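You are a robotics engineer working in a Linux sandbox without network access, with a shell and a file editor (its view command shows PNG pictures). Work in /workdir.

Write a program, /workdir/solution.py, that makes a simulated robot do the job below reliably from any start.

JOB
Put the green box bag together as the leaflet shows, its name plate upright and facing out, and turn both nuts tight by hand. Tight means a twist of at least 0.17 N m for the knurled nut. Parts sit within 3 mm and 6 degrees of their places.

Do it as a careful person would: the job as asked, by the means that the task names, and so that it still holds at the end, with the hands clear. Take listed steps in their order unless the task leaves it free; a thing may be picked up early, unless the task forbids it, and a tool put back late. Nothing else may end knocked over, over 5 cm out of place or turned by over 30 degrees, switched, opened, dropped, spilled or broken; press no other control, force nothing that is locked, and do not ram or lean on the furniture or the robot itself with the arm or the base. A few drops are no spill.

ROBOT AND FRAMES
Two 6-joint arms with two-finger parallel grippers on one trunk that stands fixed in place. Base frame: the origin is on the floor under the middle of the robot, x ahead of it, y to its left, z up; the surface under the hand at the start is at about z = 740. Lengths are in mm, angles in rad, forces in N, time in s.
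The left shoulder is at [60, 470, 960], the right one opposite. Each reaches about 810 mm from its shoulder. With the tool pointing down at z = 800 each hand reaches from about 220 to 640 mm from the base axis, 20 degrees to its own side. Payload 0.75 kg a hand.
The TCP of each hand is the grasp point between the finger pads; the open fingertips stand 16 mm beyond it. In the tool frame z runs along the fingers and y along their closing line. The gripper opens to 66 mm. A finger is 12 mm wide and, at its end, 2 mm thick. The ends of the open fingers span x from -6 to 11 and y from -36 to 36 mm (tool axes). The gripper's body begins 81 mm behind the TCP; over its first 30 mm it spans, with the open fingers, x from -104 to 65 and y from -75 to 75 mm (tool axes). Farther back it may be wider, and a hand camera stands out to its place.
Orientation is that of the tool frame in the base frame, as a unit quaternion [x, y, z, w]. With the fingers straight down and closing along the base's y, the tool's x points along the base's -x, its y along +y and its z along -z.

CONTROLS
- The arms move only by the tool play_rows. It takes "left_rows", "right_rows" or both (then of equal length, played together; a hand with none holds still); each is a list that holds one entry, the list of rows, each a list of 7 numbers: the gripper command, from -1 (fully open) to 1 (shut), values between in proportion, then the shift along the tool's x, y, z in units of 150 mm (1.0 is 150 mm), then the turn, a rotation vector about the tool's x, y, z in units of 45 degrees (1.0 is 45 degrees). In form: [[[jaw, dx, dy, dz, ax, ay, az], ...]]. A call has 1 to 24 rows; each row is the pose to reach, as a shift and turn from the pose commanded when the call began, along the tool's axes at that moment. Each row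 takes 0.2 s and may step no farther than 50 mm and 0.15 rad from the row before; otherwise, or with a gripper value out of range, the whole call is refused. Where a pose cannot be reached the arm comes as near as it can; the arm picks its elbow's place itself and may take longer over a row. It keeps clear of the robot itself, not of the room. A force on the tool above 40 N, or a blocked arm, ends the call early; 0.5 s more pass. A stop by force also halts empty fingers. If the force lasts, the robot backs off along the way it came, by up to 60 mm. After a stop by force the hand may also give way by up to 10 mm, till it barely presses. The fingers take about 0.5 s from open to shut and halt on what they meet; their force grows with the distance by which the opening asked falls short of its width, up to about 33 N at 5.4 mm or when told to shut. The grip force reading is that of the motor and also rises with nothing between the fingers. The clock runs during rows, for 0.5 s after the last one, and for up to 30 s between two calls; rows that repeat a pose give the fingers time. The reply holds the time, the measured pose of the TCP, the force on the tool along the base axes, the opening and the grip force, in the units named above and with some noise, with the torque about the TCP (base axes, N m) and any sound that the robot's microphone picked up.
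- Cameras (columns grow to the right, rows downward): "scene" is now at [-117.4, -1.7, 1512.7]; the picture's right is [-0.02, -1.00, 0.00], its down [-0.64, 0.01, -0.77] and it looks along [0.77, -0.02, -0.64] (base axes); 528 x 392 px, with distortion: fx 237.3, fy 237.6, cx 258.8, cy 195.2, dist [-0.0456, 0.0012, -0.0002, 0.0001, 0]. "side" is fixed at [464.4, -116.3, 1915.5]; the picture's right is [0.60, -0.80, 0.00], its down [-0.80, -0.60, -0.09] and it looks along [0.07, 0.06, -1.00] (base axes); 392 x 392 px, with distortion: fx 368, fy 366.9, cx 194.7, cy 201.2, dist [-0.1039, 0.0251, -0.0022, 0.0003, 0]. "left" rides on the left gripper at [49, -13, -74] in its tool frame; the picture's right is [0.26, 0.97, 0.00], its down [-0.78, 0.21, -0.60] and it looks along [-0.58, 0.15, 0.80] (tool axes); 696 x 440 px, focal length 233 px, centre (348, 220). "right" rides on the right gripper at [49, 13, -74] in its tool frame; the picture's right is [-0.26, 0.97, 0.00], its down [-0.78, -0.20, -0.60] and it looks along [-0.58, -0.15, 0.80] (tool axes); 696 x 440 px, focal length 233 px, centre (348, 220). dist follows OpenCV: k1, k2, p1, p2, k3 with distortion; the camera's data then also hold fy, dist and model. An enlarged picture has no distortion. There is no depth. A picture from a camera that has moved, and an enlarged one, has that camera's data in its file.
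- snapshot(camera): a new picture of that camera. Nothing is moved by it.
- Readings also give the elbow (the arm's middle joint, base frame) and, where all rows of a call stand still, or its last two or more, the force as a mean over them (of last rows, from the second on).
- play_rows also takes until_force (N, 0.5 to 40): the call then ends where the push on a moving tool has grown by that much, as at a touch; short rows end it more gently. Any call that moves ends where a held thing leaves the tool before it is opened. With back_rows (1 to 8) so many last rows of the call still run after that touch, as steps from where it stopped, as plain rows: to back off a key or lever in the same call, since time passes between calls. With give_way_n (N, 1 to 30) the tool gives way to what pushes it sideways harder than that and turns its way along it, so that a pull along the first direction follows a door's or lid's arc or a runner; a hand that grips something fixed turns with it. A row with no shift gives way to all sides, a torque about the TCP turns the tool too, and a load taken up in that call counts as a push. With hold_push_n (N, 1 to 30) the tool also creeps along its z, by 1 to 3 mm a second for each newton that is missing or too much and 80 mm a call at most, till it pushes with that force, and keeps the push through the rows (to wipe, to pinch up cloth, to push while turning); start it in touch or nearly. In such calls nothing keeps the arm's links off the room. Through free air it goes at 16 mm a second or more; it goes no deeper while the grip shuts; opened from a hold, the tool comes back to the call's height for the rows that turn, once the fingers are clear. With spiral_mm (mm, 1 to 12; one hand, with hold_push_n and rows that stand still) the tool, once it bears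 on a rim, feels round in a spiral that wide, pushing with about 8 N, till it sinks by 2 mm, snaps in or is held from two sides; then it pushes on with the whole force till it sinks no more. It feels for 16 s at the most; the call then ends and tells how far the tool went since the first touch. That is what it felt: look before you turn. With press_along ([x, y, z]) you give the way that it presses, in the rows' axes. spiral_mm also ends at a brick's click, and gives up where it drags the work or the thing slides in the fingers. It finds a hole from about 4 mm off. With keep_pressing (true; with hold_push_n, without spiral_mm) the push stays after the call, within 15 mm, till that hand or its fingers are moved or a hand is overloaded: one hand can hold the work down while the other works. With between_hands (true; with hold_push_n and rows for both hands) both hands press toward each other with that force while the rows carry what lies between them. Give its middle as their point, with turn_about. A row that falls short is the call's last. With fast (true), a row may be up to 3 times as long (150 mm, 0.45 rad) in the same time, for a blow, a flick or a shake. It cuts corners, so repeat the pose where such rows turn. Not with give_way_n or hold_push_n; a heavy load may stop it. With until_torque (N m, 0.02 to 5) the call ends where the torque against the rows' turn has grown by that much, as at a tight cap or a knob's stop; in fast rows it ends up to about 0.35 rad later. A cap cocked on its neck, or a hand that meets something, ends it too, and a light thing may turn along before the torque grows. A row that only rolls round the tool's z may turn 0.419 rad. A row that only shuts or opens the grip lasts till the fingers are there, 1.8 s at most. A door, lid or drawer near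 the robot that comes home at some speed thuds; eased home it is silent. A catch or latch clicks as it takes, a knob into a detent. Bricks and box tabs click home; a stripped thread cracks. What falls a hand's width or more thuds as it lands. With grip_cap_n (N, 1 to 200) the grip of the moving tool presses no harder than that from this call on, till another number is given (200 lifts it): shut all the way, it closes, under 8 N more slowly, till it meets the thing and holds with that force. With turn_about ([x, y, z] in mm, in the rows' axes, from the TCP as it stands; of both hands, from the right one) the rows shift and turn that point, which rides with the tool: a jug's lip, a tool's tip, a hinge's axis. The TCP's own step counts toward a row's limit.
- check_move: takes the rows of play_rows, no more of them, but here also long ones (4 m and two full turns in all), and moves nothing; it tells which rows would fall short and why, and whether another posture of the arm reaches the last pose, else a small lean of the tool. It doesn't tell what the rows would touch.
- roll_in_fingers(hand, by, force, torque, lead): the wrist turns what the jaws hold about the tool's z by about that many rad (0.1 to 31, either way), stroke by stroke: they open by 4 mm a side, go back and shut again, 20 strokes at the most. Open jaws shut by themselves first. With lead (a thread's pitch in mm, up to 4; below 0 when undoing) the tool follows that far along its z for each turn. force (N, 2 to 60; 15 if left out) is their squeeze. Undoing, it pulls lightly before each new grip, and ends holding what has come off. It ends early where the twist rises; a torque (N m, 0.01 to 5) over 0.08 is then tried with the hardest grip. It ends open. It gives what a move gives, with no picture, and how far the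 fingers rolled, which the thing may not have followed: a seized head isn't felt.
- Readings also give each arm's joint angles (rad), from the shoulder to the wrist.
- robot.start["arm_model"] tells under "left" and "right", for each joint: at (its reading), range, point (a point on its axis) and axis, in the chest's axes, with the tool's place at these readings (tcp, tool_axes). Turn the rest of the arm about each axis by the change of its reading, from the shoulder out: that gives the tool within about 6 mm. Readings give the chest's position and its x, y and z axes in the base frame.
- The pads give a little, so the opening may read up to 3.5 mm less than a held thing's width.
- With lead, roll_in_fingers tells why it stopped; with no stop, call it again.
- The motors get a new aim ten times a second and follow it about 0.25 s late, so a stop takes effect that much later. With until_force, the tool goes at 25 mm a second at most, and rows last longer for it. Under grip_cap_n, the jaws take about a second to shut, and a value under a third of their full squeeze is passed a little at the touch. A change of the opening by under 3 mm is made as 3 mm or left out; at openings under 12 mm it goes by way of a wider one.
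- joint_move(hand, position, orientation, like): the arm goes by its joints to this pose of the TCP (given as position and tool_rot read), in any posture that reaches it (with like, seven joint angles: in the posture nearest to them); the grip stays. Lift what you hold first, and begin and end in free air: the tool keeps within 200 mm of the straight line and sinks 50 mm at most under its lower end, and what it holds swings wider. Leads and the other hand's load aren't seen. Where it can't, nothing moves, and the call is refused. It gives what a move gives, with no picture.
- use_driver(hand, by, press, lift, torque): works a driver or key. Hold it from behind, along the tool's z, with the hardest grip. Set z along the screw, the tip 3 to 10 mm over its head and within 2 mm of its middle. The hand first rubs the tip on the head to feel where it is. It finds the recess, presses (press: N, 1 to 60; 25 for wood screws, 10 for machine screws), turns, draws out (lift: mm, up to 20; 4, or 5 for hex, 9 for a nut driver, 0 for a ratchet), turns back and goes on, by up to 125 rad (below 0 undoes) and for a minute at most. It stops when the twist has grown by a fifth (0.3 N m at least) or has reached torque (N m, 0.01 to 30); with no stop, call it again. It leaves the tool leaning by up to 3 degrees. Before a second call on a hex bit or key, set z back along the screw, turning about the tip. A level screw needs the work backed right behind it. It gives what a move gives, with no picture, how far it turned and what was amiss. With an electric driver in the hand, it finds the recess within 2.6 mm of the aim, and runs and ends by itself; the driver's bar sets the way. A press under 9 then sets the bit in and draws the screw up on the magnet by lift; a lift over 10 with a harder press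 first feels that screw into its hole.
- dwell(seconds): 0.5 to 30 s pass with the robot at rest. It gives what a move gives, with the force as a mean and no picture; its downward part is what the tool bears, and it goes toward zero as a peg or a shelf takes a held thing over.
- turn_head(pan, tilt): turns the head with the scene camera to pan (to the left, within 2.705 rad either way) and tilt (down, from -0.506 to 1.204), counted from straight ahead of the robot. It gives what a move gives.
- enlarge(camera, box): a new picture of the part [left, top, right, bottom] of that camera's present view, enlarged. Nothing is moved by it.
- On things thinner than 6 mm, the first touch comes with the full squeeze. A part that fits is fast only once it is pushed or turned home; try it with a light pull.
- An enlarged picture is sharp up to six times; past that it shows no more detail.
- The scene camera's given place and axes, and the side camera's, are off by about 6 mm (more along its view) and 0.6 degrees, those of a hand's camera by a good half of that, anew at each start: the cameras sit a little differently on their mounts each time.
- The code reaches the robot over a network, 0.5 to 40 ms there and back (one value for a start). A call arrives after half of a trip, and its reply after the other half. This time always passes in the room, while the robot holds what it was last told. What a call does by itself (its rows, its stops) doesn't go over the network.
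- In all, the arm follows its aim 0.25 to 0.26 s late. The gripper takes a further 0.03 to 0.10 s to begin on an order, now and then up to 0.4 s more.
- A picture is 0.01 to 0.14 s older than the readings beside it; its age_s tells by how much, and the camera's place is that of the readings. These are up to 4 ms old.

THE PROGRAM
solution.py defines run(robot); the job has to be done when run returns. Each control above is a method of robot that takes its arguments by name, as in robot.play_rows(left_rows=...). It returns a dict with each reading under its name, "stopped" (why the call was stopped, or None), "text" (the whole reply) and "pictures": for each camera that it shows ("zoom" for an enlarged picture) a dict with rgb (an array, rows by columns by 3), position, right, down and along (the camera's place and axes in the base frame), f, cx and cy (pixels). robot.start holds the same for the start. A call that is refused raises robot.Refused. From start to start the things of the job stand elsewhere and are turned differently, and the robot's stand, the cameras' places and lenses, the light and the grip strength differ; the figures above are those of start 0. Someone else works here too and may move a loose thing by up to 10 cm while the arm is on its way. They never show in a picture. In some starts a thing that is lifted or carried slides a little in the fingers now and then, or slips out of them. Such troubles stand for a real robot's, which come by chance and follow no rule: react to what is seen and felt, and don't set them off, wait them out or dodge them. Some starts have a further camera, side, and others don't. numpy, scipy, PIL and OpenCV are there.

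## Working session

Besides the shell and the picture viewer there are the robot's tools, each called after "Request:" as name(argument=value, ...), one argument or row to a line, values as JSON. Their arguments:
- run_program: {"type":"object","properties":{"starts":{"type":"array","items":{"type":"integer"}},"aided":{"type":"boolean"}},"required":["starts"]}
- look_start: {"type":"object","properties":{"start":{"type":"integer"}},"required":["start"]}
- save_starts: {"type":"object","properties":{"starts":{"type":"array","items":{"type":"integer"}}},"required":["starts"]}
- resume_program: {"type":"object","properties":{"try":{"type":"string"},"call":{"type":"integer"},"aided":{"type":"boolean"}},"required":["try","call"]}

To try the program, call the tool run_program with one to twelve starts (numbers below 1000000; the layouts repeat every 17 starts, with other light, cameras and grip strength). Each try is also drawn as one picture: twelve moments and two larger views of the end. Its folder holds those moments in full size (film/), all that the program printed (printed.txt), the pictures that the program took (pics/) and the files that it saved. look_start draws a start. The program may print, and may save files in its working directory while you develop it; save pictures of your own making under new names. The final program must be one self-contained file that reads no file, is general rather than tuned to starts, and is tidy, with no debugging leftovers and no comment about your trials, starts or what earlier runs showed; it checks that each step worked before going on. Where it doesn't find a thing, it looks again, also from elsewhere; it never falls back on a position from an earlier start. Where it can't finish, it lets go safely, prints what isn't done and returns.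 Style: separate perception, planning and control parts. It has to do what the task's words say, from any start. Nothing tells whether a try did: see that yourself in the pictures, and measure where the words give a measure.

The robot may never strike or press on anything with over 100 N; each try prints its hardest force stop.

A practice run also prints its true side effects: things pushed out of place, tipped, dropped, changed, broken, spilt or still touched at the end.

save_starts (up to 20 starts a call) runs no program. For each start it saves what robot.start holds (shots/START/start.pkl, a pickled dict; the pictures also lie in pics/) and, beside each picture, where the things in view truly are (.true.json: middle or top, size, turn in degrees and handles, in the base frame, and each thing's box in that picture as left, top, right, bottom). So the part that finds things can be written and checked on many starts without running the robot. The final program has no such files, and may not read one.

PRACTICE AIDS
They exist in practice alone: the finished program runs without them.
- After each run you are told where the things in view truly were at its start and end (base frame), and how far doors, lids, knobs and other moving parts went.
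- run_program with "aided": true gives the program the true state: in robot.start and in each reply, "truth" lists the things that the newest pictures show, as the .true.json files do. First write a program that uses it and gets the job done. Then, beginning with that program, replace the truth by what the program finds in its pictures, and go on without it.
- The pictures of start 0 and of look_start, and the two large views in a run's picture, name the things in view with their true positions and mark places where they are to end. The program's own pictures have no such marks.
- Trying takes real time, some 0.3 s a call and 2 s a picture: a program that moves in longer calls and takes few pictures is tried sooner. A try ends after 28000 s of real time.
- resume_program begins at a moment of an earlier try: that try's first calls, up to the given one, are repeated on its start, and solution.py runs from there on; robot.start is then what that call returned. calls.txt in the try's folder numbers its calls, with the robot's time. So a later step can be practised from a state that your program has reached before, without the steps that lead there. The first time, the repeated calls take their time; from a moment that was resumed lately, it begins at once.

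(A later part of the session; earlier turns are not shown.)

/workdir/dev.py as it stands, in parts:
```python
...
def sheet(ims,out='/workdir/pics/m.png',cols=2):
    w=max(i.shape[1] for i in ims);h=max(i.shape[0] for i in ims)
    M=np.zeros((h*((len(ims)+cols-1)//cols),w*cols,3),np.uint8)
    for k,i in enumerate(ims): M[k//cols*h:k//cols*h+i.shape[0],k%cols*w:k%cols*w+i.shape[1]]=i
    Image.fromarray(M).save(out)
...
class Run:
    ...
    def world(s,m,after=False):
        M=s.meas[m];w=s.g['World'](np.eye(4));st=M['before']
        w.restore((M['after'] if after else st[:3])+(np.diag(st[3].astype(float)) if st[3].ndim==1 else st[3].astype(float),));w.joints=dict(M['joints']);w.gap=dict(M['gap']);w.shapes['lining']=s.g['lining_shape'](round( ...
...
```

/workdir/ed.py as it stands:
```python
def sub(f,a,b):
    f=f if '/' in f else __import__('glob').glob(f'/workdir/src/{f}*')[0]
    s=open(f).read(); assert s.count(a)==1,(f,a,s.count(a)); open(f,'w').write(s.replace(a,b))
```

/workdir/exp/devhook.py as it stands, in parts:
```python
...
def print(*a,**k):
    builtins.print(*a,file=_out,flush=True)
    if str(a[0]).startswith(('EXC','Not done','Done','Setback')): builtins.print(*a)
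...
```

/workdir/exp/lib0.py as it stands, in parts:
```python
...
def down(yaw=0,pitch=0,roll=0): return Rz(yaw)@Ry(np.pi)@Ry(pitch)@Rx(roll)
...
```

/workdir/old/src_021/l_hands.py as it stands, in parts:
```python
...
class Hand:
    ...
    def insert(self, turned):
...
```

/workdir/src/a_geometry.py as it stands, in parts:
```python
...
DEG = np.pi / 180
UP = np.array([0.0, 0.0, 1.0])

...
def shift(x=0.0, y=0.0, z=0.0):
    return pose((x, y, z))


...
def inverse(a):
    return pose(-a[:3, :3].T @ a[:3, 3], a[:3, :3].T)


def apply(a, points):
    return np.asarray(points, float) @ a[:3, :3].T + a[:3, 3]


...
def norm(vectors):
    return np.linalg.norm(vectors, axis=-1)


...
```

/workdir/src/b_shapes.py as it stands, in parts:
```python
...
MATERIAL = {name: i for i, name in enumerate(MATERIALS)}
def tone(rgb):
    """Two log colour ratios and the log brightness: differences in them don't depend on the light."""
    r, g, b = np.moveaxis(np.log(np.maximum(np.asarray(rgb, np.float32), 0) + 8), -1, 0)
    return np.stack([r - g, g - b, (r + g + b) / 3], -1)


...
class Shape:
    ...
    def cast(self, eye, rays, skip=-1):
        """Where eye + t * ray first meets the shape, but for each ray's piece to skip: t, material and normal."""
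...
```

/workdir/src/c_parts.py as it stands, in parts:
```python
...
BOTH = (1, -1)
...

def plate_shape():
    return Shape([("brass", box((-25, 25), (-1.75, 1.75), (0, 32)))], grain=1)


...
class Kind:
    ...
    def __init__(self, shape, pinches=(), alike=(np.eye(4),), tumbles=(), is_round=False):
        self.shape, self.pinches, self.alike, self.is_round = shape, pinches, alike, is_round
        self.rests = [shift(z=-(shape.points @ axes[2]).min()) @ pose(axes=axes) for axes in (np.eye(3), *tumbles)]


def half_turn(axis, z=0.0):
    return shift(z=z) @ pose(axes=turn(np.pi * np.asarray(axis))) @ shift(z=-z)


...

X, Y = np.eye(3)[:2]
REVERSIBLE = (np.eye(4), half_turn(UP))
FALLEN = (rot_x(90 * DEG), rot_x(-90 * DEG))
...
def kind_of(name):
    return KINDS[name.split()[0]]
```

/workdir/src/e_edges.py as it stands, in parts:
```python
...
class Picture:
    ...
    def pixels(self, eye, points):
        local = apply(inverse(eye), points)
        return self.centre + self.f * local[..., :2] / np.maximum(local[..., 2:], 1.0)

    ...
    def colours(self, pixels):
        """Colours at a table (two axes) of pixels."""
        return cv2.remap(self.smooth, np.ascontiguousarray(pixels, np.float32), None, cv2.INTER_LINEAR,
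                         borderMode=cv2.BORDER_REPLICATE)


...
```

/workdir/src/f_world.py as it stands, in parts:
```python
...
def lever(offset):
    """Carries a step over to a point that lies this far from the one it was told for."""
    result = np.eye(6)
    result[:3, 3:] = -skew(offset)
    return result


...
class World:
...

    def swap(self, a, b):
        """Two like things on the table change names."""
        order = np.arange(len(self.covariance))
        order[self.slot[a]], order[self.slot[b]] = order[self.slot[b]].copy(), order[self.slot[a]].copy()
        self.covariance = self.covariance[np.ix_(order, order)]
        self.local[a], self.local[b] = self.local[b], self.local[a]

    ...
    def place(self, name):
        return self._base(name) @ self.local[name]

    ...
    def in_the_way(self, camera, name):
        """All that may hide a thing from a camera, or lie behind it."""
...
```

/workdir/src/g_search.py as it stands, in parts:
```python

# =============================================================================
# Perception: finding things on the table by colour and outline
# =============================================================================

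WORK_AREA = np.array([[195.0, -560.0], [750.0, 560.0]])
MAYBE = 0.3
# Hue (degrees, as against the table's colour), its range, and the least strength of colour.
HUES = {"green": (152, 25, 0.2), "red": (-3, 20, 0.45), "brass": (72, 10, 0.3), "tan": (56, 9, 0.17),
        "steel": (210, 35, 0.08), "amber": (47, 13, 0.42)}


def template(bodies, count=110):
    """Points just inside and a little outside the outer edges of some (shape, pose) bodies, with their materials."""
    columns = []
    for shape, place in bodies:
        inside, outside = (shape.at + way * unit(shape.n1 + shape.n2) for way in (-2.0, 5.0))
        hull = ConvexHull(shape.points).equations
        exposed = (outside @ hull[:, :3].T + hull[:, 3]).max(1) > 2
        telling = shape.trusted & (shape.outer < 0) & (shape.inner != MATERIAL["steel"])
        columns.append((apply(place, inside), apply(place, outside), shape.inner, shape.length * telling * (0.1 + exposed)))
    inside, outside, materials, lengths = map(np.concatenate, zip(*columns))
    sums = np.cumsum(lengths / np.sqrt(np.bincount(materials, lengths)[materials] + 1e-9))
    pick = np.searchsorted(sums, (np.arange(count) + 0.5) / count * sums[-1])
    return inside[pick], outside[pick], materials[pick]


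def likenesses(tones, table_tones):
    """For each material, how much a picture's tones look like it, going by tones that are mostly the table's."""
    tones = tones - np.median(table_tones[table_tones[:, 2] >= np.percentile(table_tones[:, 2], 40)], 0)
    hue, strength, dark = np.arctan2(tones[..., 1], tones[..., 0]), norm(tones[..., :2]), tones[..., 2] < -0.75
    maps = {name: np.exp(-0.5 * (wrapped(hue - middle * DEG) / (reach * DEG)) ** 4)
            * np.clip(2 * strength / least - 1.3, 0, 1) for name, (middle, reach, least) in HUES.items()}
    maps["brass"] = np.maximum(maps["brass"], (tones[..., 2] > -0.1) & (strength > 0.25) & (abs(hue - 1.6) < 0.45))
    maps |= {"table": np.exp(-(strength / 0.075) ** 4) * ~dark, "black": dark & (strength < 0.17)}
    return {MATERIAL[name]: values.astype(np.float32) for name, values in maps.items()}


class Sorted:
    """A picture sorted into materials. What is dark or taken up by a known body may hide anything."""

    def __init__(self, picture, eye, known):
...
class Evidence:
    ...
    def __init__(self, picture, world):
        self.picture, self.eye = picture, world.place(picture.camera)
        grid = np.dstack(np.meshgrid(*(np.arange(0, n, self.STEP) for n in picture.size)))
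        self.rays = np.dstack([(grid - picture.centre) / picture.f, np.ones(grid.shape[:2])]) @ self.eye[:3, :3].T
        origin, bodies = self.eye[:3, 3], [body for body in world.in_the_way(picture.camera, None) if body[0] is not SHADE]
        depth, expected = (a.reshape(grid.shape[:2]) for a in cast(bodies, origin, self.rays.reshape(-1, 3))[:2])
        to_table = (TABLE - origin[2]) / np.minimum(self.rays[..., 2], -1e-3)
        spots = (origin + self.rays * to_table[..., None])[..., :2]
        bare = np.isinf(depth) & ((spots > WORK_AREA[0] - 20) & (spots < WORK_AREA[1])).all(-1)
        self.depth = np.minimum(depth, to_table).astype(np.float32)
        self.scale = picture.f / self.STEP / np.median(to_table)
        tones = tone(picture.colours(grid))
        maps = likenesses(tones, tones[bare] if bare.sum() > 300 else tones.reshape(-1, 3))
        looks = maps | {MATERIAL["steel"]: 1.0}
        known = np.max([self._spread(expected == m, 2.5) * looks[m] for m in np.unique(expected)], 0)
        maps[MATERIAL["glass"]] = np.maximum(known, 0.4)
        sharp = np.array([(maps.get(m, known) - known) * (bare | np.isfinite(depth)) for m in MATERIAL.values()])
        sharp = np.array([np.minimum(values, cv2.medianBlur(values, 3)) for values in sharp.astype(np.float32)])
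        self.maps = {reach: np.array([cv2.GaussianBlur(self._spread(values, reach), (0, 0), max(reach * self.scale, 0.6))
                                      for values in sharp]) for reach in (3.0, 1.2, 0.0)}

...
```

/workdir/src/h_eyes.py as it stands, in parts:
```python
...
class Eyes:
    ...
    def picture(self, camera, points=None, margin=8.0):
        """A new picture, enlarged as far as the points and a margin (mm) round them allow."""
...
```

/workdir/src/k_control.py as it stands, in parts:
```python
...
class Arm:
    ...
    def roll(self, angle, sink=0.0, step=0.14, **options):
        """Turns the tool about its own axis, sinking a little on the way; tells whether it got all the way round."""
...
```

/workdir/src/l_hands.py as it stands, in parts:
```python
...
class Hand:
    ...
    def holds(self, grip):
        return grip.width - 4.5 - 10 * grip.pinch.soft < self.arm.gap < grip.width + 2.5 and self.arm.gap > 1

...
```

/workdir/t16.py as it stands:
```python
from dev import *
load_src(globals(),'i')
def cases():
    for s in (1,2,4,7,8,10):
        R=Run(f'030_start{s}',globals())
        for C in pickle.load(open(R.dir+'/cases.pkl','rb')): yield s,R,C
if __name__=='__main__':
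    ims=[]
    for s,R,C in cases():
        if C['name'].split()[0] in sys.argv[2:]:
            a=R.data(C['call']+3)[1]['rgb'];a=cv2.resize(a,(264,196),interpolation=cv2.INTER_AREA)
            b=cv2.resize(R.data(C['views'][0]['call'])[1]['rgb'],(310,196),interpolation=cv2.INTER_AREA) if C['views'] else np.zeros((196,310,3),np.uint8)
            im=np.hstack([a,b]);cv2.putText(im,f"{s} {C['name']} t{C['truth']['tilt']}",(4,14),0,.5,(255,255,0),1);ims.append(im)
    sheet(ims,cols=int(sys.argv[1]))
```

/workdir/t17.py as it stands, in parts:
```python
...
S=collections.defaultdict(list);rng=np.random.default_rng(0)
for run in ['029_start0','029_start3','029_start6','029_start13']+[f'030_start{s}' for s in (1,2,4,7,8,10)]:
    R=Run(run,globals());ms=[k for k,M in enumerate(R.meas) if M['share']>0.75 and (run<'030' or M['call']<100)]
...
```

View /workdir/pics/m.png

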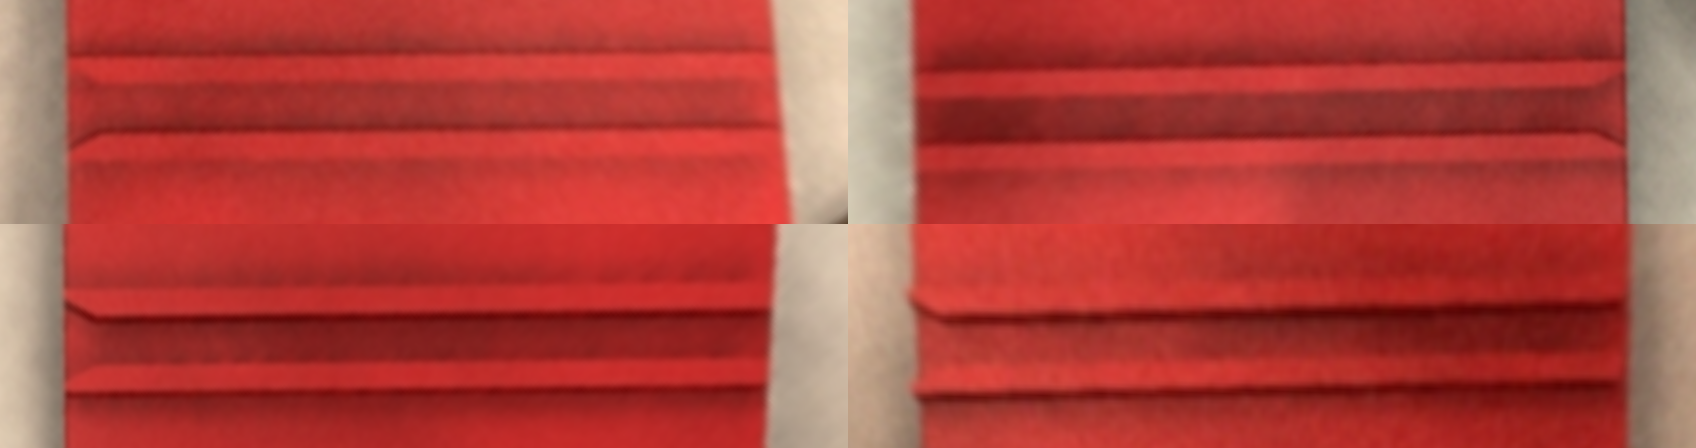

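```bash
cd /workdir && cat > /tmp/t.py <<'E'
import sys;sys.path.insert(0,'/workdir')
from t18 import *
ims=[];P=[]
for run in [f'030_start{s}' for s in (1,2,4,7,8,10)]+['029_start0','029_start3','029_start6','029_start13']:
    R=Run(run,globals());n=0
    for m,M in enumerate(R.meas):
        if M['name']!='plate' or M['share']<0.6: continue
        w=R.world(m,True);p=R.picture(M['call']);eye=w.place(p.camera);T=w.place('plate');e=apply(inverse(T),eye[:3,3])-[0,0,16]
        res=p.f/norm(e)*abs(e[1])/norm(e)
        if e[1]>0 or res<0.9: continue
        x,z=np.meshgrid(np.arange(-25,25,1/5),np.arange(32,0,-1/5))
        im=p.colours(p.pixels(eye,apply(T,np.dstack([x,np.full(x.shape,-1.75),z]))))
        P.append((res,im));im=np.clip(im*1.3,0,255).astype(np.uint8).copy();cv2.putText(im,f"{run[-2:]} {p.camera[0]} {res:.1f} {abs(e[1])/norm(e):.2f}",(4,14),0,.5,(255,255,255),1)
        if n<3: ims.append(im)
        n+=1
pickle.dump(P,open('/tmp/plates.pkl','wb'));sheet(ims,cols=6)
E
python3 /tmp/t.py
```

```text
(no output)
```

View /workdir/pics/m.png

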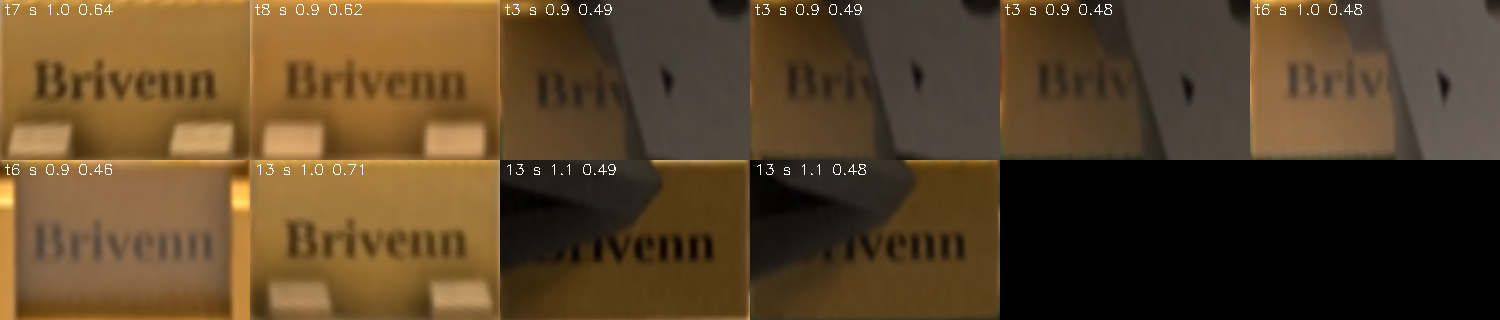

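```bash
cd /workdir && cat > /tmp/t.py <<'E'
import pickle,numpy as np,cv2
P=pickle.load(open('/tmp/plates.pkl','rb'))
G=[np.log(im[...,:2].mean(2)+5) for r,im in P]
ref=G[0][50:110,25:225];acc=[]
for g in G:
    r=cv2.matchTemplate(g[35:125,10:240],ref,cv2.TM_CCOEFF_NORMED);_,v,_,(x,y)=cv2.minMaxLoc(r);print(round(v,2),x-15,y-15)
    if v>0.7:
        a=g[35+y:95+y,10+x:210+x];a=cv2.GaussianBlur(cv2.morphologyEx(a,cv2.MORPH_CLOSE,np.ones((21,21))),(0,0),5)-a;acc.append(a/a.std())
A=np.mean(acc,0);A=cv2.resize(A[5:55,5:195],(76,10),interpolation=cv2.INTER_AREA);A=np.clip(A/np.percentile(A,97),0,1)
for row in A: print('    "'+''.join(' .+#'[int(np.digitize(v,[0.27,0.5,0.73]))] for v in row)+'",')
E
python3 /tmp/t.py
```

```text
1.0 0 0
0.95 0 0
0.33 2 5
0.35 1 -2
0.32 2 -1
0.41 1 -1
0.93 -2 0
0.98 1 -1
0.47 -1 3
0.32 1 2
0.31 0 2
0.73 2 1
    "                                                                            ",
    "   ....   ..              .+.                                               ",
    "  .+##+  .+#+.            .++.                                              ",
    "   +##+  .###.    ..  ....+++.  ...         .....    ..   ..     ..   ...   ",
    "   +##+. .##+.   +##+.++..+##. .+##.  ... .+++.+++  +##. .+#+.  .##. .+#+.  ",
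    "   +##+   +##+   +##+.   .###+  +###....  +##+.+++  +##.  +##.  +##.  +##.  ",
    "  .###+   .###.  +##.     ###+   +###+.   +##+.     +##.  +##.  +##.  +##+  ",
    "  .###+   .##+.  +##.    .###+    +##+.   .##+.     +##.  +##.  +##.  +##+  ",
    "   .++.  ....    .++.     .++.    .++.     .....    .++.  .++.  ....  ..+.  ",
    "                                                                            ",
```

```bash
cd /workdir && cat > /tmp/e.py <<'E'
from ed import sub
sub('g','''    maps |= {"table": np.exp(-(strength / 0.075) ** 4) * ~dark, "black": dark & (strength < 0.17)}
''','''    maps["steel"] = np.clip((-tones[..., :2] @ (0.88, 0.47) - 0.018) / 0.035, 0, 1) * (tones[..., 1] < 0.04)
    maps["table"] = np.exp(-(strength / 0.075) ** 4) * ~dark * (1 - maps["steel"])
    maps["black"] = dark & (strength < 0.17)
''')
sub('g','''"tan": (56, 9, 0.17),
        "steel": (210, 35, 0.08), "amber": (47, 13, 0.42)}''','''"tan": (56, 9, 0.17),
        "amber": (47, 13, 0.42)}''')
sub('g','''        maps[MATERIAL["glass"]] = np.maximum(known, 0.4)
''','''        maps[MATERIAL["glass"]] = np.maximum(known, 0.4)
        maps[MATERIAL["steel"]] = np.maximum(0.7 * known, maps[MATERIAL["steel"]])
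''')
sub('c','''def plate_shape():''','''# The name on the plate's front, in cells 0.5 mm wide and 1 mm high.
LETTERING = np.array([[" .+#".index(cell) for cell in row] for row in (
    "                                                                            ",
    "   ....   ..              .+.                                               ",
    "  .+##+  .+#+.            .++.                                              ",
    "   +##+  .###.    ..  ....+++.  ...         .....    ..   ..     ..   ...   ",
    "   +##+. .##+.   +##+.++..+##. .+##.  ... .+++.+++  +##. .+#+.  .##. .+#+.  ",
    "   +##+   +##+   +##+.   .###+  +###....  +##+.+++  +##.  +##.  +##.  +##.  ",
    "  .###+   .###.  +##.     ###+   +###+.   +##+.     +##.  +##.  +##.  +##+  ",
    "  .###+   .##+.  +##.    .###+    +##+.   .##+.     +##.  +##.  +##.  +##+  ",
    "   .++.  ....    .++.     .++.    .++.     .....    .++.  .++.  ....  ..+.  ",
    "                                                                            ")], np.float32)


def plate_shape():''')
sub('c','''        self.rests = [shift(z=''','''        self.flips = [np.eye(4)] + [half_turn(axis, shape.middle[2]) for axis in (Y, UP, X)]
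        self.rests = [shift(z=''')
sub('c','''X, Y = np.eye(3)[:2]
''','')
sub('a','''UP = np.array([0.0, 0.0, 1.0])''','''X, Y, UP = np.eye(3)''')
open('src/g_search.py','a').write('''

# =============================================================================
# Perception: which way up a flat part is
# =============================================================================

class Face:
    """The face of a flat part that is turned to a camera, as a table of log brightness: rows z, columns x. flips
    tells the two ways that the part may truly lie if this is its front: as in the table, or upside down."""

    def __init__(self, picture, world, name, xs, zs):
        kind, eye = kind_of(name), world.place(picture.camera)
        view = apply(inverse(world.place(name)), eye[:3, 3]) - kind.shape.middle
        self.is_front = view[1] < 0
        self.flips = kind.flips[:2] if self.is_front else kind.flips[2:]
        points = apply(world.place(name) @ self.flips[0], np.dstack(np.broadcast_arrays(xs, kind.shape.low[1], zs[:, None])))
        pixels = picture.pixels(eye, points)
        hidden = cast(world.in_the_way(picture.camera, name), eye[:3, 3], points.reshape(-1, 3) - eye[:3, 3])[0] < 1
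        self.clear = picture.holds(pixels) & ~hidden.reshape(points.shape[:2])
        self.tones = tone(picture.colours(pixels))[..., 2]
        self.detail = picture.f * abs(view[1]) / (view @ view)  # pixels to the mm


def strokes(values):
    return cv2.GaussianBlur(values, (0, 0), 0.8) - cv2.GaussianBlur(values, (0, 0), 3.5, sigmaY=0.8)


def lettering_fit(tones, clear):
    """The best correlation of some tones with the lettering, which may be a little off their middle."""
    model = strokes(np.repeat(LETTERING, 2, 0))
    found, weights = -strokes(np.ascontiguousarray(tones)) * clear, np.ascontiguousarray(clear, np.float32)
    product, power, model_power = (cv2.matchTemplate(a, b, cv2.TM_CCORR) for a, b in (
        (found, model), (found ** 2, np.ones_like(model)), (weights, model ** 2)))
    return (product / np.sqrt(np.maximum(power * model_power, 1e-9))).max()


def read_lettering(picture, world, name):
    """The flip that the plate's pose needs (None if the picture doesn't tell), and whether that settles it."""
    face = Face(picture, world, name, np.arange(-21.25, 21.5, 0.5), np.arange(22.75, 9, -0.5))
    clear = cv2.erode(face.clear.astype(np.uint8), np.ones((5, 11), np.uint8)) > 0
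    if face.detail < 0.7 or clear[8:20].mean() < 0.3:
        return None, False
    fits = np.array([lettering_fit(face.tones[::way, ::way], clear[::way, ::way]) for way in BOTH])
    if fits.max() > 0.6 and np.ptp(fits) > 0.15:
        return face.flips[fits.argmax()], True
    blank = fits.max() < 0.45 and clear.mean() > 0.6 and strokes(face.tones)[clear].std() < 0.012
    return kind_of(name).flips[2] if blank and face.is_front else None, False


def read_flare(picture, world, name):
    """The same for a divider, whose groove flares at the top: there the groove's sides lie farther out."""
    face = Face(picture, world, name, np.arange(-8, 8.1, 0.25), np.arange(89, 0.9, -0.5))
    if face.detail < 1.8 or not face.clear[[0, 20, -21, -1]].all():
        return None, False
    slopes, flares = np.gradient(face.tones, axis=1), []
    for rows in (slopes, slopes[::-1]):
        end, plain = rows[1:4].mean(0), rows[12:20].mean(0)
        flares.append(sum((np.roll(end, -way * 5) - end)[side] @ plain[side] / (plain[14:51] @ plain[14:51])
                          for way, side in ((-1, slice(14, 28)), (1, slice(37, 51)))))
    return (face.flips[np.argmax(flares)], True) if np.ptp(flares) > 0.25 else (None, False)


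READERS = {"plate": read_lettering, "divider 1": read_flare, "divider 2": read_flare}
''')
sub('f','''    def swap(self, a, b):''','''    def flip(self, name, flip):
        """A thing turns out to lie another way round than was thought."""
        change = np.eye(len(self.covariance))
        change[self.slot[name], self.slot[name]] = lever(self.local[name][:3, :3] @ flip[:3, 3])
        self.local[name], self.covariance = self.local[name] @ flip, change @ self.covariance @ change.T

    def swap(self, a, b):''')
E
PYTHONPATH=. python3 /tmp/e.py
cat > /tmp/t.py <<'E'
import sys;sys.path.insert(0,'/workdir')
from t18 import *
for run in [f'030_start{s}' for s in (1,2,4,7,8,10)]+['029_start0','029_start3','029_start6','029_start13']:
    R=Run(run,globals());out=[]
    for m,M in enumerate(R.meas):
        if M['name']!='plate' or M['share']<0.55: continue
        w=R.world(m,True);p=R.picture(M['call'])
        face = Face(p, w, 'plate', np.arange(-21.25, 21.5, 0.5), np.arange(22.75, 9, -0.5))
        clear = cv2.erode(face.clear.astype(np.uint8), np.ones((5, 11), np.uint8)) > 0
        if clear[8:20].mean()<0.2 or face.detail<0.4: continue
        fits = np.array([lettering_fit(face.tones[::way, ::way], clear[::way, ::way]) for way in BOTH])
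        out.append(f"{p.camera[0]}{'F' if face.is_front else 'B'} d{face.detail:.1f} c{clear[8:20].mean():.1f} {fits[0]:.2f}/{fits[1]:.2f} s{strokes(face.tones)[clear].std()*1000:.0f}")
    print(run,' | '.join(dict.fromkeys(out)))
E
python3 /tmp/t.py
```

```text
030_start1 sF d0.8 c1.0 0.91/0.46 s65 | lF d0.5 c1.0 0.37/0.17 s32 | lF d0.6 c1.0 0.46/0.18 s34 | lF d0.6 c0.3 0.74/0.43 s21
030_start2 sF d0.8 c1.0 0.93/0.40 s71 | lF d0.5 c1.0 0.37/0.15 s31 | lF d0.7 c1.0 0.49/0.16 s34 | lF d0.7 c0.4 0.84/0.34 s24
030_start4 sF d0.8 c1.0 0.91/0.45 s70 | lF d0.5 c1.0 0.44/0.19 s32 | lF d0.5 c1.0 0.39/0.11 s34 | lF d0.6 c0.4 0.39/0.23 s33 | sB d1.0 c1.0 0.09/0.19 s11 | sF d1.0 c1.0 0.06/0.22 s13 | sB d1.0 c1.0 0.10/0.20 s11 | sB d1.0 c1.0 0.08/0.19 s11 | sF d1.0 c1.0 0.05/0.20 s13 | sF d1.0 c1.0 0.08/0.23 s13
030_start7 sF d1.0 c1.0 0.94/0.41 s97
030_start8 sF d0.9 c1.0 0.96/0.40 s74 | lF d0.7 c1.0 0.52/0.20 s30 | lF d0.6 c1.0 0.38/0.21 s29 | lF d0.7 c0.4 0.67/0.19 s24 | sB d1.0 c1.0 0.08/0.05 s15 | sB d1.0 c1.0 0.11/0.09 s17
030_start10 sF d0.8 c1.0 0.89/0.39 s52 | lF d0.6 c1.0 0.41/0.09 s34 | lF d0.6 c1.0 0.42/0.12 s33 | lF d0.6 c0.4 0.71/0.41 s24 | sB d0.8 c1.0 0.17/0.19 s2 | sB d0.8 c1.0 0.10/0.19 s2 | sB d0.8 c1.0 0.15/0.26 s2
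029_start0 sF d0.9 c1.0 0.95/0.41 s80 | lF d0.6 c1.0 0.42/0.13 s32 | lF d0.7 c1.0 0.32/0.11 s34 | lF d0.7 c0.4 0.69/0.38 s21 | lF d0.6 c0.4 0.57/0.24 s14 | lF d0.6 c0.4 0.62/0.40 s16 | lF d0.6 c0.4 0.50/0.20 s20 | sF d0.8 c0.9 0.88/0.42 s53
029_start3 sF d0.8 c1.0 0.93/0.43 s69 | lF d0.5 c1.0 0.39/0.16 s34 | lF d0.6 c1.0 0.26/0.12 s35 | lF d0.6 c0.4 0.68/0.28 s27 | lF d0.5 c0.4 0.42/0.24 s14 | lF d0.5 c0.4 0.62/0.18 s13 | lF d0.5 c0.4 0.68/0.30 s18 | lF d0.5 c0.4 0.48/0.37 s19 | sF d0.8 c0.9 0.94/0.48 s40
029_start6 sF d0.9 c1.0 0.89/0.36 s62 | lF d0.6 c1.0 0.38/0.11 s30 | lF d0.6 c1.0 0.47/0.18 s31 | lF d0.7 c0.4 0.71/0.29 s30 | lF d0.5 c0.4 0.44/0.13 s13 | lF d0.6 c0.4 0.54/0.28 s15 | lF d0.6 c0.4 0.70/0.29 s19 | lF d0.6 c0.4 0.74/0.30 s20 | lF d0.6 c0.4 0.68/0.28 s18 | lF d0.5 c0.4 0.70/0.25 s22 | sF d0.9 c0.9 0.97/0.36 s42
029_start13 sF d1.0 c1.0 0.94/0.46 s86 | lF d0.7 c1.0 0.62/0.16 s38 | lF d0.7 c1.0 0.35/0.13 s36 | lF d0.8 c0.9 0.67/0.21 s16 | sF d1.1 c0.6 0.92/0.43 s147 | lF d0.6 c0.9 0.51/0.23 s9 | sF d1.1 c0.6 0.96/0.38 s113 | lF d0.6 c0.9 0.37/0.08 s11 | sF d1.1 c0.6 0.91/0.43 s101 | lF d0.7 c0.9 0.32/0.12 s23 | lF d0.6 c0.5 0.36/0.11 s19 | sF d1.0 c1.0 0.87/0.39 s37
```

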